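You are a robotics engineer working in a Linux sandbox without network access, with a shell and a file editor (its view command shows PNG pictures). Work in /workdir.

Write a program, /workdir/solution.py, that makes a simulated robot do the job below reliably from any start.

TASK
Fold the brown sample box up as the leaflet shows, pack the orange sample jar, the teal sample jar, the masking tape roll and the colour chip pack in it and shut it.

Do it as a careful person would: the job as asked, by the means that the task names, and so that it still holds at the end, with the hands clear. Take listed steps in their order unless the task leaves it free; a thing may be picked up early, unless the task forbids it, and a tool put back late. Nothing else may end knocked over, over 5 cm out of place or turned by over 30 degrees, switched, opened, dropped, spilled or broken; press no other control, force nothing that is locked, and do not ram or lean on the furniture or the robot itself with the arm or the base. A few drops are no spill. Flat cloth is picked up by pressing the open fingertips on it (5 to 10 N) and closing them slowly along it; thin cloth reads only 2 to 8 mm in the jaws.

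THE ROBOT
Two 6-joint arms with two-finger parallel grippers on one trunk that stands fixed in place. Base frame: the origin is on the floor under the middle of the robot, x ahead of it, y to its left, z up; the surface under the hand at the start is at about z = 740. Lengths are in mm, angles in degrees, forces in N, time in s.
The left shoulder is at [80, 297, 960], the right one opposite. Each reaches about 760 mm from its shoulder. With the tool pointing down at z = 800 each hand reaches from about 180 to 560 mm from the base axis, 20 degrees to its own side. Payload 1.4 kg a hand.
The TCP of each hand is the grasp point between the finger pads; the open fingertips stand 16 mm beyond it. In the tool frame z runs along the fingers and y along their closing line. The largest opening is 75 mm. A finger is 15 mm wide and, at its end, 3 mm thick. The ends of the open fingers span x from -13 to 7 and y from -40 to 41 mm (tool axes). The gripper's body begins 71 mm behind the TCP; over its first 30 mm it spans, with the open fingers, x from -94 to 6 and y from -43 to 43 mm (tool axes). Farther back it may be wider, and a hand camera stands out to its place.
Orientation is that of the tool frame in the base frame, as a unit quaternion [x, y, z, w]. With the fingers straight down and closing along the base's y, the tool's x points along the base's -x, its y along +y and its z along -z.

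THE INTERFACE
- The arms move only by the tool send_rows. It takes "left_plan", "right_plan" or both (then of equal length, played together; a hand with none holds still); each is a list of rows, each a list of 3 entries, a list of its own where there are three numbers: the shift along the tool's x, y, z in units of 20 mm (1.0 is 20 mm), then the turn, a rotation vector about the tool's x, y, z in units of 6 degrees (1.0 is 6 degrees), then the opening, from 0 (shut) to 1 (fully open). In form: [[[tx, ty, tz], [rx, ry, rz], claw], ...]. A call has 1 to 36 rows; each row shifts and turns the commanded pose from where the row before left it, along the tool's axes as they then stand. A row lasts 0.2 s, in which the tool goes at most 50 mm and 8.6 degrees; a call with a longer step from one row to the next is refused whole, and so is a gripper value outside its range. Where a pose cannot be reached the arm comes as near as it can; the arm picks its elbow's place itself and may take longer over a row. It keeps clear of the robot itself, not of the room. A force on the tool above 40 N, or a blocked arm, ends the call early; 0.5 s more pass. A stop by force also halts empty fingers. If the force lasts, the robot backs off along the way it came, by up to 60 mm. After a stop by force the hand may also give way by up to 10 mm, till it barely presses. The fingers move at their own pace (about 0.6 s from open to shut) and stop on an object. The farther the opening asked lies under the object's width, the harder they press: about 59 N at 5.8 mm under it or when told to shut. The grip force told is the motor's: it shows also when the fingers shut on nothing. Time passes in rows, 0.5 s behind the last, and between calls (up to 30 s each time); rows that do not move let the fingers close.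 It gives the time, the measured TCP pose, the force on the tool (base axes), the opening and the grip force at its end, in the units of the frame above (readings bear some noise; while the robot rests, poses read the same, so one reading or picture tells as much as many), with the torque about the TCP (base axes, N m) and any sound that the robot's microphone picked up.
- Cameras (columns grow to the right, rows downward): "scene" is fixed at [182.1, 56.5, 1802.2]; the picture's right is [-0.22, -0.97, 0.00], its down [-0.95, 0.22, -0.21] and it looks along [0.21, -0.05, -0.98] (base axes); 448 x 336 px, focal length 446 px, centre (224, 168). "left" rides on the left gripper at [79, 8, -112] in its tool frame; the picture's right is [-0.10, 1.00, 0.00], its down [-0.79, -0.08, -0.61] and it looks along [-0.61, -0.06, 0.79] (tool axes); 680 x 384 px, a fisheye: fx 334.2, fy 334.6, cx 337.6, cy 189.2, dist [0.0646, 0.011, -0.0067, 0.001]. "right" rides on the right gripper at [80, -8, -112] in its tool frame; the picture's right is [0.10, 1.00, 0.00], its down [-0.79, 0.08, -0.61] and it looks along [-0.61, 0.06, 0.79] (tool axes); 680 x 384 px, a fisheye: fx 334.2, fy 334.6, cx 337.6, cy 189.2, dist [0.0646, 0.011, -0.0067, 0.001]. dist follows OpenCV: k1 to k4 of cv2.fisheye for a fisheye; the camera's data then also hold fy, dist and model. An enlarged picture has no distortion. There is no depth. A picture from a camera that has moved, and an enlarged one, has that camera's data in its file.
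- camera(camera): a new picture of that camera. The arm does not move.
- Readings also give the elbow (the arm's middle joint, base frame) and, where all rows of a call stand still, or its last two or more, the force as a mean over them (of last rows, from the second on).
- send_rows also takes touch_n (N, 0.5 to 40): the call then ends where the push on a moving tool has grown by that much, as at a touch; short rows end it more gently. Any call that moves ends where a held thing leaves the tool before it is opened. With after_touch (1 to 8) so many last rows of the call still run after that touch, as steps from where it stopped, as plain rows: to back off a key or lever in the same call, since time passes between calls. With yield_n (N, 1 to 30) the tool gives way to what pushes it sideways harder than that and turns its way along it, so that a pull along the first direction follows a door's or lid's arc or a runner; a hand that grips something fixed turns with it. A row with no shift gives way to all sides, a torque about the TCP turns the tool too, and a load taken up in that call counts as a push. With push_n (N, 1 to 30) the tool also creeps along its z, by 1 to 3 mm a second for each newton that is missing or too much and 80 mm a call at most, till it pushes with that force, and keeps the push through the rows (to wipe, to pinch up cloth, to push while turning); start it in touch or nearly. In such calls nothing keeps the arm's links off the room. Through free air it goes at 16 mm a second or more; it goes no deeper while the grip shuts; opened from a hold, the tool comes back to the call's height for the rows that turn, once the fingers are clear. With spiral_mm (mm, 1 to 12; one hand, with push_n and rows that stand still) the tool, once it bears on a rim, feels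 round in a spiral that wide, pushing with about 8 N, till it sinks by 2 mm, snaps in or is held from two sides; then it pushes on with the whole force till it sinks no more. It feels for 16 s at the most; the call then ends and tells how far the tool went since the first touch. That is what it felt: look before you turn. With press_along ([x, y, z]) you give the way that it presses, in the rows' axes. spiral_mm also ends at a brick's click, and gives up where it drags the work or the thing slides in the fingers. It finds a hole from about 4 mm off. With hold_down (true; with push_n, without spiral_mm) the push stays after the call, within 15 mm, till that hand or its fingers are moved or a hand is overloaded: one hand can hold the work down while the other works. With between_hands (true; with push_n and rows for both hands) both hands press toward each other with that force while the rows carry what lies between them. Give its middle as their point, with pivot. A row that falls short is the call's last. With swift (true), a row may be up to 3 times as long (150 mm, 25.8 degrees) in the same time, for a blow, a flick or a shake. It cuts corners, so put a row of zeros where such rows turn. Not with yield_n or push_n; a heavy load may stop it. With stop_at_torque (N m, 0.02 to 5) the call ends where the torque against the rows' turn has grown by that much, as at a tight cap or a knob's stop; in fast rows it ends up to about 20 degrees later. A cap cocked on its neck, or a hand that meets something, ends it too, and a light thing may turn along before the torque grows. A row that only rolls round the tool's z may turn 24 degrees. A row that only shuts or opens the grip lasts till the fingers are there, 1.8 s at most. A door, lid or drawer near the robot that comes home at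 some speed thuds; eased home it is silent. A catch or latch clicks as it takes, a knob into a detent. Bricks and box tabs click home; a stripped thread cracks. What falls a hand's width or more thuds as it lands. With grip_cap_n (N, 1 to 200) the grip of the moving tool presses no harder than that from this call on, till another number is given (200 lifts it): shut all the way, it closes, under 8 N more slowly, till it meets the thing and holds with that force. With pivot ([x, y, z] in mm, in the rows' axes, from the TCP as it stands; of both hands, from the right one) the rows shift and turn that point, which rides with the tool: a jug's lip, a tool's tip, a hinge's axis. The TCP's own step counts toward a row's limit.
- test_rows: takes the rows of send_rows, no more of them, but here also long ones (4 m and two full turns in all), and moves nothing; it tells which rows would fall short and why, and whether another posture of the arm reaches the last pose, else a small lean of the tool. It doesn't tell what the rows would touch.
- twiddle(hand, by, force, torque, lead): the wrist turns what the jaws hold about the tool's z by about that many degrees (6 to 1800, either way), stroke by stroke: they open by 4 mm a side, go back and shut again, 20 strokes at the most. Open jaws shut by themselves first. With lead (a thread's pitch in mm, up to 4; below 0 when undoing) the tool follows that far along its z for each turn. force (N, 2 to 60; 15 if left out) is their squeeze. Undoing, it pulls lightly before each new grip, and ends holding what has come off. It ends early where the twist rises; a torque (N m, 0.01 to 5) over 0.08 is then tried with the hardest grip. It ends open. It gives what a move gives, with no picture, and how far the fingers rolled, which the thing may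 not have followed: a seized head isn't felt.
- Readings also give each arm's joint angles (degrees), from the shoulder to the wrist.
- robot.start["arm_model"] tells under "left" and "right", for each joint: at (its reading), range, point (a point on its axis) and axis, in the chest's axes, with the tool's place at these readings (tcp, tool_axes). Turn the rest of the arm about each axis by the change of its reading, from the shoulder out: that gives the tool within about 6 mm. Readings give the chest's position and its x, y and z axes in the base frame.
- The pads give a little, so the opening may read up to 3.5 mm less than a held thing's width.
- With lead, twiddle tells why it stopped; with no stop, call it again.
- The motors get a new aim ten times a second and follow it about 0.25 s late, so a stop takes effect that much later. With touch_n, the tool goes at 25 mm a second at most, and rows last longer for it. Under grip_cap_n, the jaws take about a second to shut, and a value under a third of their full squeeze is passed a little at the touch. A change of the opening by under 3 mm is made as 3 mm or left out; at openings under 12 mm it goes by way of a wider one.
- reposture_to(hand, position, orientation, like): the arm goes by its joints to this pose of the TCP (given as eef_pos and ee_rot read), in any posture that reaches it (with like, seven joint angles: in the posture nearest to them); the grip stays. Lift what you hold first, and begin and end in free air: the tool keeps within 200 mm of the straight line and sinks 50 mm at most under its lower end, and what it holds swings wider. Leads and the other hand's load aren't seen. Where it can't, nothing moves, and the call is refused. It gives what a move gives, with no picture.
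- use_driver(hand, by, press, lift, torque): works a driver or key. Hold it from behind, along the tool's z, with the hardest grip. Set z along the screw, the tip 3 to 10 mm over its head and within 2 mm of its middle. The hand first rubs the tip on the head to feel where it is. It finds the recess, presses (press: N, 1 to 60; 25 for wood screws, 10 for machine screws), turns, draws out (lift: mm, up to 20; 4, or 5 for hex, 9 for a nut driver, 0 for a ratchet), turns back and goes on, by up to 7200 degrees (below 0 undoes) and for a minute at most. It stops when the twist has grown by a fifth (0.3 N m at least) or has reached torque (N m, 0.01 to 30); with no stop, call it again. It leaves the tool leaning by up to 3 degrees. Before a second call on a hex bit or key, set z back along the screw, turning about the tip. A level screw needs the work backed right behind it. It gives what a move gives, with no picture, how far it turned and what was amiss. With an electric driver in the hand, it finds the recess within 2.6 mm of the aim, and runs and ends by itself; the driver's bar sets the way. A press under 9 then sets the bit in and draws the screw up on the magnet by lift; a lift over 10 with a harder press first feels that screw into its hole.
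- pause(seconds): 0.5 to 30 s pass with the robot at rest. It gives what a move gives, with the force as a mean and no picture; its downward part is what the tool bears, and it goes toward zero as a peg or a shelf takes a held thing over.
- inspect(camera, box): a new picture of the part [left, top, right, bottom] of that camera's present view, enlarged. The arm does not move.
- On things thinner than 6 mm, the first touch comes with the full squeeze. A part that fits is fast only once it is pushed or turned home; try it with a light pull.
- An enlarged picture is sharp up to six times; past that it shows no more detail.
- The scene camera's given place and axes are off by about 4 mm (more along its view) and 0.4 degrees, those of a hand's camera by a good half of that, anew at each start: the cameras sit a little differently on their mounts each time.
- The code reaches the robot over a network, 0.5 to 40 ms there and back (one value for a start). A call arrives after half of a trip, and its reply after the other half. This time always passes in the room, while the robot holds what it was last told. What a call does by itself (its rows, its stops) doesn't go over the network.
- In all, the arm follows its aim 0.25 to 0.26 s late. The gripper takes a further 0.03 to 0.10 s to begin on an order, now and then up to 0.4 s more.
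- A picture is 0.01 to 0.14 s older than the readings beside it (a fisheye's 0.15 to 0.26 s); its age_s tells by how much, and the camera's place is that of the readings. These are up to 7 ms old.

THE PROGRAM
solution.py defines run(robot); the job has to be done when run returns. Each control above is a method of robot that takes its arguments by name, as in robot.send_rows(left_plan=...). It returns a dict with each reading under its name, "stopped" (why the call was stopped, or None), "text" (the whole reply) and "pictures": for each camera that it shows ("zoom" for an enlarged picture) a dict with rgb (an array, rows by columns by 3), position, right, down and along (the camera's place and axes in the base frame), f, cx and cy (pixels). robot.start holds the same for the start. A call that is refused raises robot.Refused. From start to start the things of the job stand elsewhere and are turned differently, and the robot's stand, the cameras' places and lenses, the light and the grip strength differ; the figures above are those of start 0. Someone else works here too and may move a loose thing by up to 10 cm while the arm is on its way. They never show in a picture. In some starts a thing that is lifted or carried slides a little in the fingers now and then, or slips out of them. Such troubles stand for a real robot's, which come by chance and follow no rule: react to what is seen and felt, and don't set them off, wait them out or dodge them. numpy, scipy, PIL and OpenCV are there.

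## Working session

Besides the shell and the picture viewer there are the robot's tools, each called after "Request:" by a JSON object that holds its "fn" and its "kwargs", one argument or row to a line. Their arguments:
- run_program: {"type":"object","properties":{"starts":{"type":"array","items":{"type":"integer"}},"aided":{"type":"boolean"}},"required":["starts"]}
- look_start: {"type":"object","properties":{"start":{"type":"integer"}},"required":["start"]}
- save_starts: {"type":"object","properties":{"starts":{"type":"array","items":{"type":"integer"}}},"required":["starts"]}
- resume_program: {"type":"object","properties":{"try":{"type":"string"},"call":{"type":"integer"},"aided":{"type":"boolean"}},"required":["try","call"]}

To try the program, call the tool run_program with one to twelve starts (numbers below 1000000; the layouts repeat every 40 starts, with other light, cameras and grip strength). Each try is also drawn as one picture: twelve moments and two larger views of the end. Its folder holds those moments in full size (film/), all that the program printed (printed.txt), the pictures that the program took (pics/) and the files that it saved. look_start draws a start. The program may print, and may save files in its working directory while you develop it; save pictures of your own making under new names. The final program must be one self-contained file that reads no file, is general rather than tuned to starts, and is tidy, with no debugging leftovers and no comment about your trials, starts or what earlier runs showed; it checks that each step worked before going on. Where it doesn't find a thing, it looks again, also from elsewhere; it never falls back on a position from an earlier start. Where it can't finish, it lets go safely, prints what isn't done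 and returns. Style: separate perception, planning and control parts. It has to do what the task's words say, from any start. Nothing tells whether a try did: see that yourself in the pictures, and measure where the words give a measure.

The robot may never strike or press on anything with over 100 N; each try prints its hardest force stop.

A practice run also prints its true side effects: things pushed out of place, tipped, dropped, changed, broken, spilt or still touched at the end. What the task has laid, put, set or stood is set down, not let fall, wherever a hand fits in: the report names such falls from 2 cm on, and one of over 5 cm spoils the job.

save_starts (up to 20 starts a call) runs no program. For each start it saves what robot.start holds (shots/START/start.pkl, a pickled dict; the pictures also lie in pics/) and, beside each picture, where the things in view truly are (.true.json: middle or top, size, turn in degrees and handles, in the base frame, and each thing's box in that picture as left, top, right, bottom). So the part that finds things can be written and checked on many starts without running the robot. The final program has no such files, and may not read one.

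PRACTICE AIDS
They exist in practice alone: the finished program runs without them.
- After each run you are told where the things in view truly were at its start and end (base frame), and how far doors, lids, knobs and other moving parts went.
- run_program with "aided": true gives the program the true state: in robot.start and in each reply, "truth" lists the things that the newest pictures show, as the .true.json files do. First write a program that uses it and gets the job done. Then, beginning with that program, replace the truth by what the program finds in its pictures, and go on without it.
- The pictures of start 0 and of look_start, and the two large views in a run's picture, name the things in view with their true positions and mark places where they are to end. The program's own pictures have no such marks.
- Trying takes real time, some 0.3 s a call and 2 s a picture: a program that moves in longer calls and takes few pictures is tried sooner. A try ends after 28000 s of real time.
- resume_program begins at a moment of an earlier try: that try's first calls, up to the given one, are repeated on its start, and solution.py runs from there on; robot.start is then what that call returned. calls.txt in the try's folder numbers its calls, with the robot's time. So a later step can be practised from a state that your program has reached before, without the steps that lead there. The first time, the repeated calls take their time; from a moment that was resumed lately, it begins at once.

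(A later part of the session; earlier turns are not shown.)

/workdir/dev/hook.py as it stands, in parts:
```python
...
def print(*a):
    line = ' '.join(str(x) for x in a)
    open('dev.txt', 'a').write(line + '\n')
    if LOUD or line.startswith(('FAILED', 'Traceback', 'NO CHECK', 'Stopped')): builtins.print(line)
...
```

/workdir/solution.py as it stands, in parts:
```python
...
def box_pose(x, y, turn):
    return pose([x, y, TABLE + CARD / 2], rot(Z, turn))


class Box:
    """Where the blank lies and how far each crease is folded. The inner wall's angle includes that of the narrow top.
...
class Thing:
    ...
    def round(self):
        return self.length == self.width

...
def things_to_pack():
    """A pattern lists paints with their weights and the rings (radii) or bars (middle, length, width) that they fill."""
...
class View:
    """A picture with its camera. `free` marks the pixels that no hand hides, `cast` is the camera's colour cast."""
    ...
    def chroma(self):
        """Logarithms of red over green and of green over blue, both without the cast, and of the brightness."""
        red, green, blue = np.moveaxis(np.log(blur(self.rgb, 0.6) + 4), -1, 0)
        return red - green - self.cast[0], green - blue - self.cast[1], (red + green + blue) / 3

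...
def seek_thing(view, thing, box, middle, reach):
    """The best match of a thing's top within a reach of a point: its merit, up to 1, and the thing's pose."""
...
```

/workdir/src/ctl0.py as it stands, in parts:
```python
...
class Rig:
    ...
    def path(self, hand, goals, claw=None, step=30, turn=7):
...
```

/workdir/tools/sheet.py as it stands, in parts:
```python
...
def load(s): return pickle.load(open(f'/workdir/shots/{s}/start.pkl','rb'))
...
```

View /workdir/tmp/s.png

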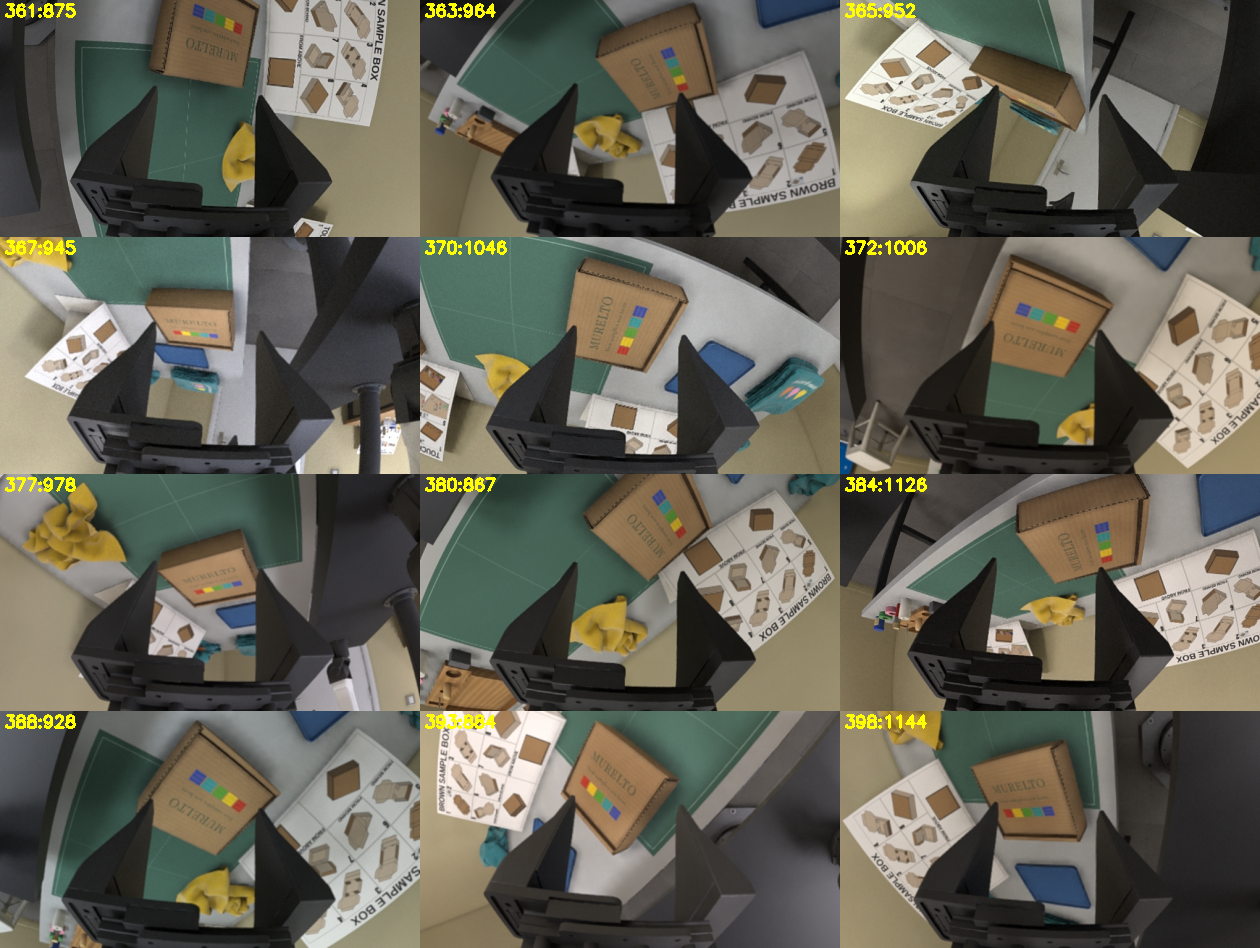

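```bash
cd /workdir; cat fin/c_vision.py
```

```text
# ---------------------------------------------------------------- perception

def ramp(x, low, high):
    return np.clip((x - low) / (high - low), 0, 1)


def blur(image, sigma):
    return cv2.GaussianBlur(image.astype(np.float32), (0, 0), sigma)


def sample(image, pixels):
    """Values at pixel positions; zero outside the picture."""
    return ndimage.map_coordinates(image, [pixels[..., 1], pixels[..., 0]], order=1)


BROWN = np.array([0.187, 0.292])


class View:
    """A picture with its camera. `free` marks the pixels that no hand hides, `cast` is the camera's colour cast."""

    def __init__(self, picture, cast=(0, 0)):
        self.rgb = picture['rgb']
        self.T = pose(picture['position'], Rotation.from_matrix(
            np.column_stack([picture['right'], picture['down'], picture['along']])).as_matrix())
        self.f = np.array([picture['f'], picture.get('fy', picture['f'])])
        self.c = np.array([picture['cx'], picture['cy']]) - 0.5
        self.dist = picture.get('dist') if picture.get('model') == 'fisheye' else None
        self.free = np.pad(np.ones(np.array(self.rgb.shape[:2]) - 6, np.float32), 3)
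        self.cast = cast

    @property
    def eye(self):
        return self.T[:3, 3]

    def project(self, points):
        p = apply(inv(self.T), points)
        if self.dist is None:
            return p[..., :2] / np.maximum(p[..., 2:], 1e-3) * self.f + self.c
        r = np.maximum(np.hypot(p[..., 0], p[..., 1]), 1e-9)
        t = np.minimum(np.arctan2(r, p[..., 2]), 1.6)
        return p[..., :2] * (t * self.stretch(t) / r)[..., None] * self.f + self.c

    def stretch(self, t):
        k, t2 = self.dist, t * t
        return 1 + t2 * (k[0] + t2 * (k[1] + t2 * (k[2] + t2 * k[3])))

    def rays(self, pixels):
        m = (np.asarray(pixels, float) - self.c) / self.f
        if self.dist is None:
            d = np.concatenate([m, np.ones_like(m[..., :1])], -1)
        else:
            t = r = np.maximum(np.hypot(m[..., 0], m[..., 1]), 1e-9)
            for _ in range(8):
                t = r / self.stretch(t)
            d = np.concatenate([m * (np.sin(t) / r)[..., None], np.cos(t)[..., None]], -1)
        return unit(d) @ self.T[:3, :3].T

    def on_plane(self, pixels, z):
        d = self.rays(pixels)
        return self.eye + d * ((z - self.eye[2]) / d[..., 2:])

    def hide_hand(self, T, width):
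        """Marks the fingers and the body of a hand as hidden."""
        profile = [(0, -6), (20, -23), (40, -40), (54, -58), (64, -78), (72, -98), (82, -98)]
        parts = [list(itertools.product((-96, 8), np.linspace(-50, 50, 5), (-64, -100)))]
        for side in (1, -1):
            parts.append([(x, side * (width / 2 + y), TIP - s) for s, back in profile
                          for x in (8, back) for y in (0, 3 + 0.33 * s)])
        mask = np.zeros(self.free.shape, np.uint8)
        for part in parts:
            cv2.fillConvexPoly(mask, cv2.convexHull(self.project(apply(T, part)).astype(np.int32)), 1)
        self.free[cv2.dilate(mask, np.ones((15, 15))) > 0] = 0

    def hide(self, points, radius):
        """Marks balls round some points as hidden."""
        for pixel, far in zip(self.project(points), np.linalg.norm(points - self.eye, axis=1)):
            if abs(pixel).max() < 2000:
                cv2.circle(self.free, pixel.astype(int).tolist(), int(self.f[0] * radius / far), 0, -1)

    def chroma(self):
        """Logarithms of red over green and of green over blue, both without the cast, and of the brightness."""
        red, green, blue = np.moveaxis(np.log(blur(self.rgb, 0.6) + 4), -1, 0)
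        return red - green - self.cast[0], green - blue - self.cast[1], (red + green + blue) / 3

    def balance(self, blank):
        """Takes the colour cast from the pixels that show the flat blank."""
        red, yellow, light = self.chroma()
        rows, columns = np.indices(red.shape)
        u, v, _ = np.moveaxis(apply(inv(blank.B), self.on_plane(np.dstack([columns, rows]), TABLE)), -1, 0)
        card = (abs(u) < 80) & (v > -330) & (v < 180) & (self.free > 0)
        card &= (abs(red - BROWN[0]) < 0.2) & (abs(yellow - BROWN[1]) < 0.17) & (light > 4.2)
        if card.sum() > 200:
            self.cast = np.median([red[card], yellow[card]], 1) - BROWN + self.cast


def outline_samples(spacing=5.0):
    """Points along all panels' outlines: panel, place, direction, outward normal, and whether flutes show."""
    rows = []
    for index, (_, _, _, outline) in enumerate(PANELS.values()):
        corners = np.c_[outline, np.zeros(len(outline))]
        for a, b in zip(corners, np.roll(corners, -1, 0)):
            count, along = int(np.linalg.norm(b - a) / spacing), unit(b - a)
            outward = np.cross(along, Z)
            for s in (np.arange(count) + 0.5) / max(count, 1):
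                point = a + s * (b - a)
                joined = any(cv2.pointPolygonTest(np.float32(other[3]), (point + 0.7 * outward)[:2].tolist(), False) > 0
                             for other in PANELS.values())
                rows.append((index, point, along, outward, abs(along[1]) > 0.6 and not joined))
    return [np.array(column) for column in zip(*rows)]


SAMPLES = outline_samples()
CARRIES = np.array([[hinge in lineage(name) for hinge in HINGES] for name in PANELS])


def first_hit(poses, eye, points):
    """Where each ray from the eye meets the card, as a share of the way to its point (inf: nowhere), and its normal there."""
    shares = []
    for name, (normals, offsets) in PLANES.items():
        P = poses[name]
        turned = normals @ P[:3, :3].T
        rate = turned @ (points - eye).T
        share = (offsets - turned @ (eye - P[:3, 3]))[:, None] / np.where(abs(rate) < 1e-9, 1e-9, rate)
        enter, leave = np.where(rate < 0, share, 0).max(0), np.where(rate >= 0, share, np.inf).min(0)
        shares.append(np.where(enter < leave, enter, np.inf))
    return np.min(shares, 0), np.array([poses[name][:3, 2] for name in PLANES])[np.argmin(shares, 0)]


OUTLINE, SHADE, FLUTES = range(3)


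class Marks:
    """What a picture should show of a box: its outline, edges before card of another shade, and dark flutes."""

    def __init__(self, view, box, every=1):
        poses = box.poses()
        panel, point, along, outward, fluted = (column[::every] for column in SAMPLES)
        P = np.array(list(poses.values()))[panel]
        turn = lambda vectors: np.einsum('nij,nj->ni', P[:, :3, :3], vectors)
        point, along, outward, up = turn(point) + P[:, :3, 3], turn(along), turn(outward), P[:, :3, 2]
        sight, distance = unit(view.eye - point), np.linalg.norm(view.eye - point, axis=1)
        facing, above = (sight * outward).sum(1), (sight * up).sum(1)
        face = np.where(facing > 0, -np.sign(above), np.sign(above))[:, None] * up
        rim, away = point + CARD / 2 * face, outward + face
        seen = np.flatnonzero(sample(view.free, view.project(point)) > 0.9)
        probes = np.r_[(rim + 0.4 * away)[seen], (rim + 3 * away)[seen], (point + 0.4 * outward)[seen]]
        share, behind = first_hit(poses, view.eye, probes)
        beside, beyond, edge = (share.reshape(3, -1) - 1) * distance[seen]
        unlike = abs((behind[len(seen):2 * len(seen)] * up[seen]).sum(1)) < 0.8
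        flutes = (fluted & (facing * CARD * view.f[0] / distance > 3))[seen] & (edge > 0)
        kinds = [np.isinf(beside) & np.isinf(beyond),
                 np.isfinite(beside + beyond) & (beside > 6) & (beyond > 6) & unlike & ~flutes, flutes]
        self.kind, index = np.nonzero(kinds)
        index = seen[index]
        self.panel, self.point = panel[index], np.where(self.kind[:, None] == FLUTES, point[index], rim[index])
        self.pixel = view.project(self.point)
        across = unit(view.project(self.point + along[index]) - self.pixel) @ [[0, 1], [-1, 0]]
        outside = view.project(self.point + 0.4 * away[index]) - self.pixel
        self.normal = across * np.sign((across * outside).sum(1))[:, None]
        self.view, self.box, self.poses = view, box, poses

    def jacobian(self):
        """Pixels that each mark moves across itself for each mm and degree of the box's numbers."""
        pull = np.stack([((self.view.project(self.point + 0.1 * axis) - self.pixel) * self.normal).sum(1) * 10
                         for axis in (X, Y, Z)], 1)
        moment, B = np.cross(self.point, pull), self.box.B
        swing = lambda point, axis: (moment @ axis - pull @ np.cross(axis, point)) * np.pi / 180
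        columns = list((pull @ B[:3, :3]).T) + [swing(B[:3, 3], axis) for axis in B[:3, :3].T]
        for name, carried in zip(HINGES, CARRIES[self.panel].T):
            _, point, axis, _ = PANELS[name]
            moving = carried - float(self.box.rocked) * (name == 'back')
            columns.append(moving * swing(apply(self.poses[name], [*point, 0]), self.poses[name][:3, :3] @ axis))
        return np.array(columns).T


ADRIFT = [20, 20, 20, 8, 8, 8]
LEVEL = [20, 20, 1.2, 0.3, 0.3, 8]
HELD = [8, 8, 1.2, 0.3, 0.3, 0.5]
MEASURED = [2.5, 2.5, 1.5, 0.3, 0.3, 0.7]


def foreknowledge(loose, spread=LEVEL):
    """What is known of the box's pose and creases before a picture, as an information matrix."""
    return np.diag(np.array(spread + [12 if name in loose else 1 for name in HINGES], float) ** -2)


class Sight:
    """Fits the model of the box to one picture."""

    def __init__(self, view):
        self.view = view
        red, yellow, light = view.chroma()
        red, yellow = red - BROWN[0], yellow - BROWN[1]
        self.card = (ramp(red, -0.2, -0.04) * ramp(yellow - 1.5 * np.maximum(red, 0), 0.55, 0.3)).astype(np.float32)
        filled = cv2.morphologyEx(light, cv2.MORPH_CLOSE, np.ones((7, 7)))
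        self.holes = ramp(filled - light, 0.12, 0.6) * ramp(blur(self.card, 0.8), 0.3, 0.6)
        self.light, self.blurred = light, {}

    def response(self, marks, pixels, scale):
        """How well pixels (marks by alternatives) show their marks, from 0 to 1."""
        if scale not in self.blurred:
            sigma = max(scale, 1.2)
            self.blurred[scale] = (blur(self.card, 0.6 * scale), blur(self.light, 0.6 * scale),
                                   blur(self.holes, sigma) * (1.5 + 1.2 * sigma))
        card, light, holes = self.blurred[scale]
        step = 1.3 * scale * marks.normal[:, None]
        inner, outer, response = pixels - step, pixels + step, np.zeros(pixels.shape[:2])
        outline, shade, flutes = (marks.kind == kind for kind in (OUTLINE, SHADE, FLUTES))
        inside, outside = sample(card, inner), sample(card, outer)
        contrast = abs(sample(light, inner) - sample(light, outer))
        response[outline] = (inside - outside + 0.7 * inside * ramp(outside, 0.3, 0.6) * contrast / (contrast + 0.25))[outline]
        response[shade] = (contrast / (contrast + 0.12) * ramp((inside + outside) / 2, 0.5, 0.8))[shade]
        response[flutes] = np.tanh(sample(holes, pixels[flutes]))
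        return response

    def merit(self, marks, pixels, scale):
        shown = sample(self.view.free, pixels) > 0.9
        return ((self.response(marks, pixels, scale) - 0.3) * shown).sum(0)

    def seek_place(self, box, reach, turn, scale):
        """The best place on the table within a reach and a turn of the present one."""
        marks = Marks(self.view, box, every=2)
        spacing = scale * np.linalg.norm(self.view.eye - box.at(0, 0)) / self.view.f[0]
        steps = lambda limit, step: np.linspace(-limit, limit, 2 * int(limit / step + 1) + 1)
        shifts = np.array(list(itertools.product(steps(reach, spacing), steps(reach, spacing), [0])))
        middle, found = marks.point.mean(0) if len(marks.point) else box.at(0, 0), []
        for angle in steps(turn, 0.35 * spacing):
            D = about(middle, Z, angle)
            merit = self.merit(marks, self.view.project(apply(D, marks.point)[:, None] + shifts), scale)
            merit -= 0.5 * (np.linalg.norm(shifts, axis=1) / reach + abs(angle) / turn)
            found.append((merit.max(), angle, pose(shifts[merit.argmax()]) @ D))
        return box.changed(max(found, key=lambda entry: entry[:2])[2] @ box.B)

    def seek_angles(self, box, ranges, earlier):
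        """The best angles of some creases by this picture and earlier ones, each with the pose that it gave the box."""
        def merit(angles):
            marks = [(sight, Marks(sight.view, box.changed(B, **angles), every=2)) for sight, B in [(self, box.B), *earlier]]
            return (sum(sight.merit(each, each.pixel[:, None], 3)[0] for sight, each in marks)
                    - 0.01 * sum(abs(angle - box.angles[name]) for name, angle in angles.items()))

        angles = {name: box.angles[name] for name in ranges}
        for name, (low, high) in list(ranges.items()) * min(len(ranges), 2):
            step = 2 if name in ('back', 'lid') else 4
            angles = max(({**angles, name: angle} for angle in np.arange(low, high + step, step)), key=merit)
        return box.changed(**angles)

    def locate(self, box, loose, ranges, earlier=(), held=False):
        """Finds the box, first near where it is expected; `ranges` gives creases that may be anywhere between two angles.

        A box that a hand holds cannot have turned; a free one with its back wall half up may have rocked over.
        """
        fits, guesses, turn = [], [box], 1 if held else 6
        if len(ranges) > 1:
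            guesses += [box.changed(**dict(zip(ranges, angles)))
                        for angles in itertools.product(*(np.linspace(*span, 4)[1:3] for span in ranges.values()))]
        for wide in (False, True):
            if not any(fit.share() > 0.72 for fit in fits):
                over = [box.changed(rocked=1 - box.rocked)] if wide and not held and 20 < box.angles['back'] < 60 else []
                places = [self.seek_place(self.seek_place(guess, 20 * turn + 10, 5 * turn, 12) if wide else guess, 18, turn, 5)
                          for guess in over + guesses]
                states = places[:1 + len(over)] + [self.seek_angles(placed, ranges, earlier) for placed in places if ranges]
                fits += [self.refine(state, loose, HELD if held else LEVEL) for state in states]
        return max(fits, key=lambda fit: fit.found.sum() - 0.7 * len(fit.found))

    def align(self, box):
        """Finds the box where another look, which may have been the other hand's, has just shown it."""
        near = self.refine(box, spread=MEASURED, radii=(12, 8, 5, 3, 2))
        wide = self.refine(self.seek_place(near.box, 20, 2, 4), spread=MEASURED) if near.share() < 0.75 else near
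        return wide if wide.share() > near.share() + 0.15 else near

    def locate_flat(self, box, wide):
        """Finds the flat blank when the camera's height and tilt are in doubt too."""
        if wide:
            box = self.seek_place(box, 120, 20, 14)
        return self.refine(self.seek_place(box, 25, 6, 7), spread=ADRIFT, radii=(24, 16, 10, 6, 4, 3, 2))

    def refine(self, box, loose=(), spread=LEVEL, radii=(8, 5, 3, 2)):
        """Least squares on the marks."""
        prior = foreknowledge(loose, spread)
        total = np.zeros(len(prior))
        for radius in radii:
            marks = Marks(self.view, box)
            offsets = np.arange(-radius, radius + 0.1, 0.25)
            pixels = marks.pixel[:, None] + offsets[:, None] * marks.normal[:, None]
            response = self.response(marks, pixels, 1) * (sample(self.view.free, pixels) > 0.9)
            best = (response * (1 - 0.3 * (offsets / radius) ** 2)).argmax(1)
            near = np.maximum(response - 0.7 * response[np.arange(len(best)), best, None], 0)
            near *= abs(offsets - offsets[best, None]) < 2.1
            miss = (near * offsets).sum(1) / np.maximum(near.sum(1), 1e-9)
            trust = ramp(response.max(1), 0.25, 0.6) * np.where(marks.kind == OUTLINE, 1, 0.6)
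            J, change = marks.jacobian(), np.zeros(len(prior))
            for _ in range(6):
                weight = trust / (1 + ((miss - J @ change) / (0.3 + 0.2 * radius)) ** 2)
                information = J.T @ (J * weight[:, None]) + prior
                change = np.linalg.solve(information, J.T @ (weight * miss) - prior @ total)
            total += change
            box = box.changed(box.B @ nudge(change), (), **{name: box.angles[name] + turn for name, turn in zip(HINGES, change[6:])})
        found = (trust > 0.2) & (abs(miss - J @ change) < 1.3)
        return Fit(box, np.linalg.inv(information), marks.panel, found)


class Fit:
    """A box as fitted to a picture."""

    def __init__(self, box, covariance, panels, found):
        self.box, self.covariance, self.panels, self.found = box, covariance, panels, found

    def share(self, name=None):
        """Share of the marks that were found: of all, or of those that a crease carries."""
        chosen = CARRIES[self.panels, HINGES.index(name)] if name else np.ones(len(self.found), bool)
        return self.found[chosen].sum() / (chosen.sum() + 2)

    def spread(self, name):
        index = 6 + HINGES.index(name)
        return np.sqrt(self.covariance[index, index])

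    @property
    def firm(self):
        deviation = np.sqrt(np.diag(self.covariance))
        return self.share() > 0.55 and deviation[:2].max() < 1.5 and deviation[5] < 0.7


GRID = 5.0
MAP_X, MAP_Y = np.arange(50, 900, GRID), np.arange(-800, 600, GRID)


def top_map(view, image, z=TABLE):
    """An image of a view laid out on a level plane, rows along x and columns along y."""
    points = np.stack(np.broadcast_arrays(MAP_X[:, None], MAP_Y, z), -1)
    return sample(image * view.free, view.project(points))


def find_blank(view):
    """The flat blank in a picture of the whole table, which is balanced by it."""
    view.balance(match_blank(view))
    return match_blank(view)


def match_blank(view):
    card = 2 * top_map(view, Sight(view).card).astype(np.float32) - 0.7
    found = []
    for turn in range(-70, 71, 2):
        shape = np.zeros((161, 161), np.uint8)
        for panel in PANELS.values():
            corners = np.array(panel[3]) @ rot(Z, turn)[:2, :2].T / GRID + 80
            cv2.fillConvexPoly(shape, np.round(corners[:, ::-1] * 16).astype(np.int32), 1, shift=4)
        template = 3.0 * shape - 2.0 * cv2.dilate(shape, np.ones((9, 9)))
        merit = cv2.filter2D(card, -1, template, borderType=cv2.BORDER_CONSTANT)
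        i, j = np.unravel_index(merit.argmax(), merit.shape)
        found.append((merit[i, j] / shape.sum(), MAP_X[i], MAP_Y[j], turn))
    return Box(box_pose(*max(found)[1:]))


def largest_patch(mask):
    labels, count = ndimage.label(mask)
    return labels == 1 + np.argmax(np.bincount(labels.ravel(), minlength=2)[1:]) if count else mask


class Table:
    """The free part of the table: bounded by its front edge, the right edge of the mat, the tray and the yellow cloth.

    The front edge goes by the hand's camera, which also measures the box, as far as that has seen it.
    """

    def __init__(self, views):
        green = green_by_hand = blue = False
        votes = 0
        for view in views:
            red, yellow, light = view.chroma()
            steep = np.hypot(MAP_X[:, None] - view.eye[0], MAP_Y - view.eye[1]) < 2.2 * (view.eye[2] - TABLE)
            mat = steep & (top_map(view, (red < -0.18) & (yellow > 0.07) & (yellow < 0.5) & (light > 3.3)) > 0.5)
            green, green_by_hand = green | mat, green_by_hand | mat & (view.dist is not None)
            blue |= steep & (top_map(view, (red < -0.11) & (yellow < 0.3 * red - 0.1) & (light > 3.0), TABLE + 8) > 0.5)
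            votes += steep * top_map(view, 2.0 * ((yellow > 0.68) & (red < 0.45) & (light > 3.0)) - 1, TABLE + 10)
        green, green_by_hand, blue, cloth = (ndimage.binary_opening(mask, np.ones((3, 3)))
                                             for mask in (green, green_by_hand, blue, votes > 0.5))
        self.cloth = np.argwhere(cloth) * GRID + [MAP_X[0], MAP_Y[0]]
        rows, columns = np.flatnonzero(green.sum(1) * GRID > 70), np.flatnonzero(green.sum(0) * GRID > 70)
        i, j = np.nonzero(largest_patch(ndimage.binary_closing(blue, np.ones((5, 5)))))
        if min(len(rows), len(columns)) * GRID < 200 or len(i) * GRID ** 2 < 12000:
            raise Failure('the mat or the tray was not found')
        self.edge = MAP_X[green_by_hand.sum(1) * GRID > 70].min(initial=MAP_X[rows[0]] + 20) - 30
        self.right = MAP_Y[columns[0]]
        self.tray = cv2.boxPoints(cv2.minAreaRect(np.float32(np.c_[MAP_X[i], MAP_Y[j]]))).astype(float)

    def from_tray(self, points):
        normals, offsets = panel_planes(self.tray)
        return (points[..., :2] @ normals[:4, :2].T - offsets[:4]).max(-1)

    def from_cloth(self, points):
        return KDTree(self.cloth).query(points[..., :2])[0]

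    def trespass(self, points):
        """How far sets of points reach beyond the free part, at the back or toward the tray."""
        return np.maximum(points[..., 0] - self.edge - 380, 28 - self.from_tray(points)).max(-1)

    def clearance(self, points):
        """About how far the nearest of some points is from what lies to the left of the tray."""
        return np.maximum(self.tray[:, 1].max() + 12 - points[:, 1], points[:, 2] - TABLE - 68).min()


PAINTS = {'orange': (0.62, 0.9, 0.17, 0.4), 'teal': (-0.95, 0.0, 0.35, 0.14), 'cream': (0.1, 0.32, 0.08, 0.13),
          'yellow': (0.15, 1.3, 0.16, 0.45), 'pink': (0.42, -0.13, 0.16, 0.16)}


def paint_map(paint, red, yellow, light):
    """How much a map shows of a paint on a top face, which is brighter than the sides next to it, however vivid it is."""
    usual_red, usual_yellow, red_range, yellow_range = PAINTS[paint]
    like = ramp(np.hypot((red.clip(-1, 0.68) - usual_red) / red_range, (yellow.clip(-1, 1.15) - usual_yellow) / yellow_range), 2, 1)
    brightest = ndimage.maximum_filter(blur(light * (like > 0.5), 1.5), 31)
    return like * ramp(light - brightest, -0.4, -0.15)


def pattern_kernel(thing, paint, turn, step, foot):
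    """Weights with which one paint counts around the middle of a thing's top; its side, down to the foot, is left out."""
    x, y = np.mgrid[-24:25, -24:25] * step
    a, b, r, kernel = x * cos(turn) + y * sin(turn), y * cos(turn) - x * sin(turn), np.hypot(x, y), 0
    down = np.clip((x * foot[0] + y * foot[1]) / (foot @ foot + 1e-9), 0, 1)
    side = (np.hypot(x - down * foot[0], y - down * foot[1]) < thing.width / 2) & (r > thing.width / 2)
    for _, weight, shape in (part for part in thing.pattern if part[0] == paint):
        if len(shape) == 2:
            depth = np.where(side, -step, np.minimum(r - shape[0], shape[1] - r))
        else:
            depth = np.minimum(shape[1] / 2 - abs(a - shape[0]), shape[2] / 2 - abs(b))
        region = ramp(depth, -step / 2, step / 2)
        kernel = kernel + weight * region / region.sum()
    return kernel


def seek_thing(view, thing, box, middle, reach):
    """The best match of a thing's top within a reach of a point: its merit, up to 1, and the thing's pose."""
    step, floor = 1.5, TABLE + CARD
    span = (np.arange(3 * int(reach / 2.25 + 16)) + 0.5) * step - reach - 36
    points = np.stack(np.broadcast_arrays(middle[0] + span[:, None], middle[1] + span, floor + thing.height), -1)
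    pixels = view.project(points)
    unhidden = first_hit(box.poses(), view.eye, points[1::3, 1::3].reshape(-1, 3))[0] > 1
    free = sample(view.free, pixels) * unhidden.reshape(len(span) // 3, -1).repeat(3, 0).repeat(3, 1)
    chroma = [sample(image, pixels) for image in view.chroma()]
    maps = {part[0]: np.float32(paint_map(part[0], *chroma) * free + 0.25 * (1 - free)) for part in thing.pattern}
    found, foot = [], (view.eye - middle)[:2] * thing.height / (view.eye[2] - floor)
    for turn in (0,) if thing.round else range(0, 360, 4):
        merit = sum(cv2.filter2D(image, -1, pattern_kernel(thing, paint, turn, step, foot)) for paint, image in maps.items())
        index = np.unravel_index(merit.argmax(), merit.shape)
        found.append((merit[index], turn, pose([*points[index][:2], floor], rot(Z, turn))))
    return max(found, key=lambda entry: entry[:2])[::2]


class Fingertip:
    """One open fingertip as its hand's camera shows it: dark against the brightest ground seen so far."""

    def __init__(self, side, mount):
        self.middle = np.array([2.8, 39.8 * side, 12.0])
        sight = unit(self.middle - mount[:3, 3])
        up = unit(Z - sight * sight[2])
        across, down = np.meshgrid(np.arange(-18, 18, 0.25), np.arange(15, -19, -0.25))
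        self.points = apply(inv(mount), self.middle + across[..., None] * np.cross(up, sight) + down[..., None] * up)
        self.patch = 0

    def add(self, view):
        self.patch = np.maximum(self.patch, sample(blur(view.rgb[..., 0], 0.5), view.project(apply(view.T, self.points))))
        dark = largest_patch(self.patch < np.percentile(self.patch, [8, 60]).mean())
        self.ray = unit(self.points[dark & (np.cumsum(dark.sum(1)) < 800)[:, None]].mean(0))

    def miss(self, mount):
        return np.cross(mount[:3, :3] @ self.ray, self.middle - mount[:3, 3])


class Calibration:
    """Joint offsets and camera mount of one arm, from its pictures of the blank and of its own fingertips."""

    def __init__(self, hand, mount):
        self.hand, self.given, self.mount = hand, mount, mount
        self.numbers, self.samples, self.places, self.casts = np.zeros(12), [], [], []
        self.tips = [Fingertip(side, mount) for side in (1, -1)]

    @property
    def offset(self):
        return self.numbers[:6]

    @property
    def cast(self):
        return np.median(self.casts or [(0, 0)], 0)

    def correct(self, picture, width):
        """The view of a picture from where the camera truly was."""
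        view = View(picture, self.cast)
        view.q = joints(self.hand, view.T @ inv(self.given))
        T = chain(self.hand, view.q + self.offset)
        view.T = T @ self.mount
        view.hide_hand(T, width)
        return view

    def revise(self, views):
        """Earlier views, by all that is known now."""
        for view in views:
            view.T, view.cast = chain(self.hand, view.q + self.offset) @ self.mount, self.cast
        return views

    def begin(self, box, doubt):
        """The pictures that follow show the blank at one place, known so far to within some mm."""
        self.places.append((np.array(box.place), doubt * np.array([1, 1, 0.2])))

    def add(self, view, fit):
        """Takes in a picture and gives the place of the blank."""
        B = fit.box.B
        _, points, directions = linkage(self.hand, view.q + self.offset)
        play = 0.2 * np.c_[np.cross(directions, B[:3, 3] - points) @ B[:3, :3] * np.pi / 180, directions @ B[:3, :3]]
        covariance = fit.covariance[:6, :6] + play.T @ play + np.diag([0.3] * 3 + [0.1] * 3) ** 2
        self.samples.append((view.q, inv(view.T) @ B, np.linalg.inv(np.linalg.cholesky(covariance)), len(self.places) - 1))
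        guess, doubt = (np.array(column) for column in zip(*self.places))
        view.balance(fit.box)
        self.casts.append(view.cast)
        for tip in self.tips:
            tip.add(view)

        def misses(x):
            places, mount = x[12:].reshape(-1, 3), self.given @ nudge(x[6:12])
            rows = [x[:12] / np.repeat([3, 2, 0.3], [6, 3, 3]), ((places - guess) / doubt).ravel()]
            rows += [tip.miss(mount) / 0.25 for tip in self.tips if len(self.samples) > 2]
            for q, seen, weight, index in self.samples:
                E = inv(box_pose(*places[index])) @ chain(self.hand, q + x[:6]) @ mount @ seen
                rows.append(weight @ np.r_[E[:3, 3], rotvec(E[:3, :3])])
            return np.concatenate(rows)

        x = least_squares(misses, np.r_[self.numbers, guess.ravel()], loss='soft_l1', f_scale=2, ftol=1e-4).x
        self.numbers, self.mount = x[:12], self.given @ nudge(x[6:12])
        return Box(box_pose(*x[-3:]))
```

```bash
cd /workdir; python3 tmp/sheet.py 112_start497 832 835 839 842 845 848; ls runs/112_start497/pics | grep -E '^(835|839)'; cat runs/112_start497/pics/835_left.json; cat fin/b_model.py
```

```text
835_left.json
835_left.png
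839_left.json
839_left.png
{"position": [157.8, 258.1, 1012.5], "right": [0.2797, 0.9601, -0.0061], "down": [0.7128, -0.2034, 0.6713], "along": [0.6432, -0.1921, -0.7411], "f": 334.2, "cx": 337.6, "cy": 189.2, "fy": 334.6, "dist": [0.0646, 0.011, -0.0067, 0.001], "model": "fisheye", "age_s": 0.216}

# ---------------------------------------------------------------- model of the box
# The blank's frame: u across it, v toward the front wall, z = 0 in the middle of the card.
# Parts on the side of negative u, toward the robot, are called near.

CARD = 3.0


def mirrored(half):
    return half + [(-u, v) for u, v in half[::-1]]


def build_panels():
    """name -> (parent, point on the crease, crease axis, outline)."""
    panels = {
        'base': (None, None, None, mirrored([(91.5, -86.6), (91.5, 86.6)])),
        'front': ('base', (0, 86.6), X, mirrored([(91.5, 86.6), (93.3, 93), (93.3, 139.6)])),
        'top': ('front', (0, 139.6), X, mirrored([(89.3, 139.6), (89.0, 146.4)])),
        'inner': ('top', (0, 146.4), X, mirrored([(89.0, 146.4), (86.2, 198.2)])),
        'back': ('base', (0, -86.6), -X, mirrored([(91.8, -139.3), (91.8, -86.6)])),
        'lid': ('back', (0, -139.3), -X, mirrored([(88, -302.5), (88, -139.3)])),
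        'flap': ('lid', (0, -302.5), -X, mirrored([(70.8, -348.2), (82.5, -302.5)])),
    }
    side = [(91.5, -84), (145, -84), (145, 84), (91.5, 84)]
    wing = [(87.1, -296.3), (132.2, -279.3), (132.2, -197), (124, -179.7), (114.8, -164.3), (105.8, -154.5),
            (96.7, -148.3), (87.1, -146.7)]
    ear = [(95.2, 83.3), (143.3, 83.3), (143.3, 123.5), (133.4, 143.6), (95.2, 143.6)]
    for name, s in (('far', 1), ('near', -1)):
        panels[name] = ('base', (91.5 * s, 0), -s * Y, [(s * u, v) for u, v in side][::s])
        panels[name + ' wing'] = ('lid', (87.1 * s, 0), -s * Y, [(s * u, v) for u, v in wing][::s])
        for end, t in (('front', 1), ('back', -1)):
            panels[f'{name} {end} ear'] = (name, (0, 83.3 * t), t * X, [(s * u, t * v) for u, v in ear][::s * t])
    return panels


def panel_planes(outline):
    """Outward normals and offsets of the planes that bound a panel."""
    corners = np.c_[outline, np.zeros(len(outline))]
    normals = unit(np.cross(np.roll(corners, -1, 0) - corners, Z))
    return np.r_[normals, [Z, -Z]], np.r_[(normals * corners).sum(1), CARD / 2, CARD / 2]


PANELS = build_panels()
HINGES = list(PANELS)[1:]
EARS = ('near front ear', 'far front ear', 'near back ear', 'far back ear')
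PLANES = {name: panel_planes(panel[3]) for name, panel in PANELS.items()}


def lineage(name):
    """A panel and all that carry it."""
    return [name] + lineage(PANELS[name][0]) if name else []


def branch(name):
    """A panel and all that it carries."""
    return [other for other in PANELS if name in lineage(other)]


def rest_angle(held):
    """Where a crease springs back to after it was held at an angle."""
    return 0.68 * (held - 16)


def box_pose(x, y, turn):
    return pose([x, y, TABLE + CARD / 2], rot(Z, turn))


class Box:
    """Where the blank lies and how far each crease is folded. The inner wall's angle includes that of the narrow top.

    `swings` lists other angles that creases may have sprung to unseen; the hands keep clear of those too.
    `rocked` goes from 0, with the base on the table, to 1, with the back wall on it.
    """

    def __init__(self, B, angles=(), swings=(), rocked=0):
        self.B, self.angles, self.swings, self.rocked = B, {**dict.fromkeys(HINGES, 0.0), **dict(angles)}, swings, rocked

    def changed(self, B=None, swings=None, rocked=None, **angles):
        return Box(self.B if B is None else B, {**self.angles, **angles}, self.swings if swings is None else swings,
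                   self.rocked if rocked is None else rocked)

    @property
    def place(self):
        return self.B[0, 3], self.B[1, 3], bearing(*self.B[:2, 0])

    def at(self, u, v, z=0.0):
        return apply(self.B, [u, v, z])

    def poses(self):
        poses = {'base': self.B @ about(np.array([*PANELS['back'][1], 0.0]), X, self.rocked * self.angles['back'])}
        top = max(0, 0.49 * (self.angles['inner'] - 20))
        angles = {**self.angles, 'top': top, 'inner': self.angles['inner'] - top}
        for name in HINGES:
            parent, point, axis, _ = PANELS[name]
            poses[name] = poses[parent] @ about(np.array([*point, 0.0]), axis, angles[name])
        return poses

    def crease(self, name, along=0.0):
        parent, point, axis, _ = PANELS[name]
        P = self.poses()[parent]
        return apply(P, np.array([*point, 0.0]) + along * np.abs(axis)), P[:3, :3] @ axis

    def carried(self, name, T, **changes):
        """Where a pose that rides on a panel goes when the box moves or its creases turn."""
        return self.changed(**changes).poses()[name] @ inv(self.poses()[name]) @ T

    def corners(self):
        return np.concatenate([apply(P, np.c_[PANELS[name][3], np.zeros(len(PANELS[name][3]))])
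                               for name, P in self.poses().items()])

    @property
    def opening(self):
        """By how many degrees the lid is raised from lying on the walls."""
        return 180 - self.angles['back'] - self.angles['lid']

    def covers(self, points):
        """Which points lie over the flat blank."""
        return np.array([self.clearance(point[None]) < 0 for point in np.c_[points, np.full(len(points), self.B[2, 3])]], bool)

    def clearance(self, points, skip=()):
        """About how far the nearest of some points is from the card."""
        nearest = min((self.changed(swings=(), **swing).clearance(points, skip) for swing in self.swings), default=np.inf)
        for name, P in self.poses().items():
            if name not in skip:
                normals, offsets = PLANES[name]
                nearest = min(nearest, (apply(inv(P), points) @ normals.T - offsets).max(-1).min())
        return nearest


class Thing:
    """A thing to be packed: its size, its spot in the box, the paints of its top, and its pose once it has been seen."""

    def __init__(self, name, length, width, height, spot, pattern):
        self.name, self.length, self.width, self.height = name, length, width, height
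        self.spot, self.pattern, self.T, self.fell = spot, pattern, None, False

    @property
    def round(self):
        return self.length == self.width

    def placed(self, T):
        other = copy.copy(self)
        other.T = T
        return other

    def clearance(self, points):
        a, b, z = np.moveaxis(apply(inv(self.T), points), -1, 0)
        aside = np.hypot(a, b) - self.width / 2 if self.round else np.maximum(abs(a) - self.length / 2, abs(b) - self.width / 2)
        return np.maximum(aside, z - self.height).min()

    def lies_in(self, box):
        """Whether it lies in the box, out of the way of the wings and the tuck flap."""
        T = inv(box.B) @ self.T
        half = self.width / 2 if self.round else abs(T[:2, :2]) @ [self.length / 2, self.width / 2]
        return bool(np.all(T[:2, 3] - half > [-84, -82]) and np.all(T[:2, 3] + half < [84, 68]))


def things_to_pack():
    """A pattern lists paints with their weights and the rings (radii) or bars (middle, length, width) that they fill."""
    orange = [('orange', 1, (-1, 18.5)), ('orange', -1, (21, 27)), ('teal', -0.6, (21, 27))]
    teal = [('teal', 1, (-1, 18.5)), ('teal', -1, (21, 27)), ('teal', -0.6, (27, 35))]
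    roll = [('cream', 1, (15, 25)), ('cream', -0.6, (-1, 11)), ('cream', -0.4, (29, 34))]
    bars = [part for paint, middle in (('teal', -23), ('yellow', -13), ('pink', -3))
            for part in ((paint, 0.36, (middle, 7, 25)), (paint, -0.6, (17, 28, 34)), (paint, -0.3, (-32, 4, 34)))]
    return [Thing('orange sample jar', 39, 39, 30, (10, -44), orange),
            Thing('teal sample jar', 39, 39, 30, (-48, -44), teal),
            Thing('masking tape roll', 53, 53, 19, (40, 26), roll),
            Thing('colour chip pack', 64, 36, 18, (-38, 24), bars)]
```

View /workdir/tmp/s.png

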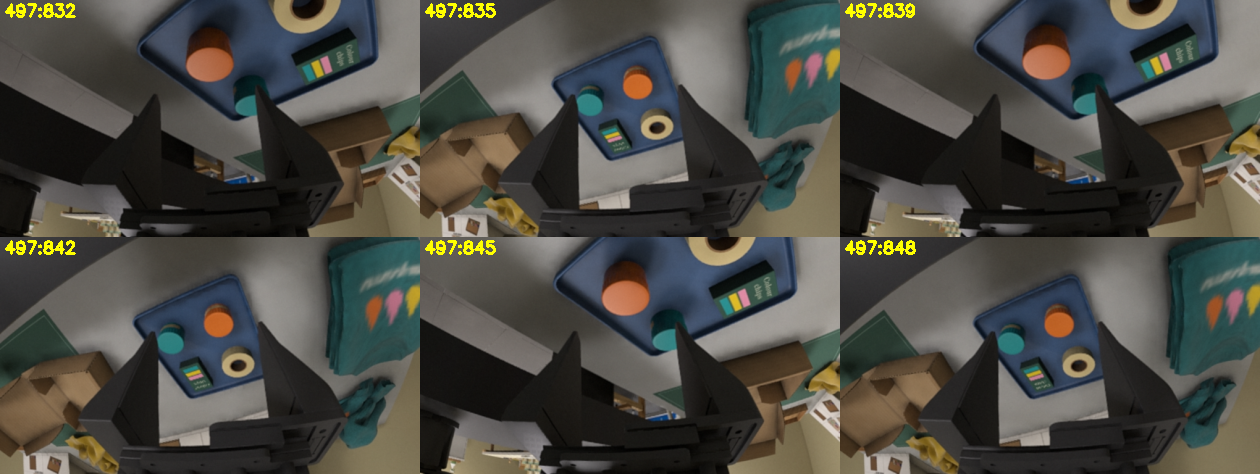

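```bash
cd /workdir; cat > tmp/g1.py <<'E'
import sys,json,cv2,numpy as np
sys.path.insert(0,'/workdir')
import solution as S
def view(run,n):
    import glob
    f=glob.glob(f'/workdir/runs/{run}/pics/{n:03d}_*.png')[0]
    p=json.load(open(f[:-4]+'.json')); p['rgb']=cv2.imread(f)[...,::-1].copy()
    return S.View(p)
for n,px in ((832,(340,100)),(832,(340,55)),(835,(350,135)),(845,(333,98))):
    v=view('112_start497',n); r,y,l=v.chroma(); x,yy=px
    print(n,v.rgb[yy-4:yy+5,x-4:x+5].mean((0,1)).round(), [round(float(a[yy-4:yy+5,x-4:x+5].mean()),2) for a in (r,y,l)])
things=S.things_to_pack(); box=S.Box(S.box_pose(370,-96,0))
for n in (832,835):
    v=view('112_start497',n)
    for t in things: 
        m,T=S.seek_thing(v,t,box,np.array([340,200,740.]),120); print(n,t.name,round(float(m),2),T[:3,3].round())
E
python3 tmp/g1.py; grep -n "def plan_pick" -A48 fin/e_planning.py; grep -n "^class Plan" -A75 fin/e_planning.py
```

```text
832 [176. 106.  72.] [0.5, 0.37, 4.74]
832 [44. 20.  6.] [0.68, 0.87, 3.13]
835 [201. 104.  40.] [0.64, 0.89, 4.6]
845 [200. 122.  86.] [0.48, 0.34, 4.88]
832 orange sample jar 0.49 [303. 228. 743.]
832 teal sample jar 0.65 [306. 151. 743.]
832 masking tape roll 0.62 [393. 232. 743.]
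832 colour chip pack 1.06 [402. 156. 743.]
835 orange sample jar 0.99 [317. 223. 743.]
835 teal sample jar 1.0 [330. 145. 743.]
835 masking tape roll 0.95 [414. 234. 743.]
835 colour chip pack 0.95 [425. 153. 743.]
565:def plan_pick(box, table, hand, thing, pitch, others):
566-    """Grips a thing, with the fingertips well away from the tray's rim. The later move lifts it."""
567-    widest = min(thing.width + 32, OPEN)
568-    for wide, turn in itertools.product({widest, thing.width + 22}, range(0, 360, 20 if thing.round else 180)):
569-        T = grip_pose(thing.placed(thing.T @ pose(R=rot(Z, turn))), pitch)
570-        from_rim = abs(table.from_tray(apply(T, [[0, wide / 2, TIP], [0, -wide / 2, TIP]])) + 8).min()
571-        yield Plan(hand, box, [
572-            Move(Step(pose(60 * Z) @ T, wide)), Move(pose((thing.height + 2) * Z) @ T, stride=15, settle=2),
573-            Move(T, stride=15, settle=1.5, jaws=0, grip=GENTLE)],
574-            ['base'], grip_cost(hand, pitch) + max(14 - from_rim, 0) / 3 + (widest - wide) / 5, things=[table, *others],
575-            later=[Move(pose(60 * Z) @ T, stride=15)])
576-
577-
578-def set_down(thing, T):
579-    release = thing.width + 12
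580-    return [Move(pose(75 * Z) @ T), Move(pose(3 * Z) @ T, stride=15, settle=1.5),
581-            Move(Step(T, None, -1.5 * Z), lead=0, jaws=release, grip=GENTLE), Move(Step(T, release), pose(75 * Z) @ T, stride=15)]
582-
583-
584-def plan_place(box, hand, thing, pitch, others):
585-    for turn in range(0, 360, 20):
586-        T = grip_pose(thing.placed(box.B @ pose([*thing.spot, CARD / 2], rot(Z, turn))), pitch)
587-        yield Plan(hand, box, set_down(thing, T), ['base'], grip_cost(hand, pitch), things=others)
588-
589-
590-# ---------------------------------------------------------------- planning: what the arms will have to reach
591-
592-def forecast_walls(box):
593-    up = box.changed(near=89, far=89)
594-    if box.angles['far'] < 60:
595-        return [plan_crease(box, 'far'), plan_stand(box.changed(far=18), 'far', 148)]
596-    return [plan_overfold(up.changed(near=78), 'near', 148), plan_crease(up, 'inner'), *forecast_ears(up)]
597-
598-
599-def forecast_ears(box):
600-    tasks = [plan_ear(box, ear, 146) for ear in EARS if box.angles[ear] < 80]
601-    return [plan_raise_front(box), *tasks] if box.angles['front'] < 80 else tasks
602-
603-
604-def forecast_front(box):
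605-    return [plan_pin(box), plan_roll_over(box.changed(front=50)), plan_lock(box.changed(**DOUBLED))]
606-
607-
608-def forecast_wings(box):
609-    up = box.changed(**{'near wing': 88, 'far wing': 88})
610-    tasks = [plan_crease(up, 'flap'), plan_stand(up.changed(flap=18), 'flap', 100)]
611-    if box.angles['far wing'] < 80:
612-        tasks.append(plan_stand(box.changed(**{'far wing': 18}), 'far wing', 149))
613-    if box.angles['near wing'] < 80:
42:class Plan:
43-    """Moves of one hand that begin in free air, and some kept for later.
44-
45-    `touches` are the panels that it is meant to meet, `outcome` the angles at which it should leave creases.
46-    `feet` are points of the box, other than those pressed, that need the table under them.
47-    """
48-
49-    def __init__(self, hand, box, moves, touches=(), cost=0.0, outcome=(), things=(), later=(), feet=()):
50-        self.hand, self.moves, self.later, self.cost, self.feet = hand, moves, later, cost, feet
51-        self.steps = [step for move in (*moves, *later) for step in move.steps]
52-        self.poses = np.array([step.T for step in self.steps])
53-        self.box, self.touches, self.outcome, self.things = box, touches, dict(outcome), things
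54-
55-    @functools.cached_property
56-    def swept(self):
57-        """Points on the hand all along the moves."""
58-        points, width = [], OPEN
59-        for move in self.moves:
60-            for step in move.steps:
61-                width = width if step.jaws is None else step.jaws
62-                points.append(hand_points(step.T, width))
63-            width = width if move.jaws is None else move.jaws
64-        return np.concatenate(points)
65-
66-    @functools.cached_property
67-    def shortfall(self):
68-        """How much nearer than is safe the hand comes to other panels and things."""
69-        return max(0, 3 - self.box.clearance(self.swept, self.touches), *(3 - thing.clearance(self.swept) for thing in self.things))
70-
71-    def footprint(self):
72-        """Points round the part of the table that the hand comes down to."""
73-        low = np.r_[self.swept[self.swept[:, 2] < TABLE + 15], [self.box.at(0, 0)]]
74-        return low[np.unique([np.argmax(low @ [cos(way), sin(way), 0]) for way in range(0, 360, 45)])]
75-
76-    def shift(self, D):
77-        self.box = self.box.changed(D @ self.box.B)
78-        for step in self.steps:
79-            step.T = D @ step.T
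80-
81-    def room(self, offset, shifts=np.eye(4)):
82-        """Room that the arm has along the plan, also if the box stood shifted. Where it presses, it aims well beyond."""
83-        aims = self.poses.copy()
84-        for aim, step, q in zip(aims, self.steps, joints(self.hand, self.poses)):
85-            if np.linalg.norm(step.wrench[:3]) > 6:
86-                aim[:] = step.T @ inv(chain(self.hand, q)) @ chain(self.hand, q - offset + 1.15 * give(self.hand, q, step.wrench))
87-        shifts = shifts[..., None, :, :]
88-        return np.minimum(room(self.hand, shifts @ self.poses, offset), (body_clearance(shifts @ aims) - 8) / 2).min(-1)
89-
90-    def rating(self, offset, shifts=np.eye(4)):
91-        free = self.room(offset, shifts)
92-        return np.where(free > 0, np.minimum(free, 12), 3 * free - 20) - self.cost - 2 * self.shortfall
93-
94-
95-def look_pose(arm, box, target, turn, heights):
96-    """A pose in which a hand's camera sees a point between the fingers, or None if there is none with that turn."""
97-    hand, mount, (yaw, pitch, roll) = arm.hand, arm.calibration.mount, turn
98-    for height, lean in itertools.product(heights, (0, 12, 24, 36, -12)):
99-        R = rot(Z, bearing(*outward(hand, target)[:2])) @ rot(Y, -lean) @ rot(Z, yaw) @ DOWN @ rot(X, roll) @ rot(Y, pitch)
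100-        ray, eye = R @ [-sin(27), 0, cos(27)], R @ (mount[:3, 3] - TIP * Z)
101-        T = tip_pose(target - eye + ray * (TABLE + height + eye[2] - target[2]) / min(ray[2], -0.3), R)
102-        if arm.room(T) > 6 and (T @ mount)[0, 3] > PLATFORM and box.clearance(np.r_[hand_points(T, OPEN), hand_points(T, 0)]) > 25:
103-            return T
104-    return None
105-
106-
107-def plan_looks(arm, box, other, loose=(), turns=None, heights=(100, 160, 220)):
108-    """Poses from which a hand's camera measures the box well, best first."""
109-    hand, view, prior = arm.hand, copy.copy(arm.view), foreknowledge(loose, ADRIFT if turns else LEVEL)
110-    poses = box.poses()
111-    middle = lambda name: apply(poses[name], [*np.mean(PANELS[name][3], 0), 0])
112-    targets = [middle(name) for name in ('base', 'back', loose[0] if loose else 'front')]
113-    weights = np.array([1, 1, 1, 3, 3, 3] + [0.5 * (name in loose) for name in HINGES])
114-    found = []
115-    for target, turn in itertools.product(targets, turns or itertools.product((-90, -45, 0, 45, 90), (-20, 0, 22), (0,))):
116-        T = look_pose(arm, box, target, turn, heights)
117-        if T is None or gap(T, other.goal.T)[0] < 260:
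```

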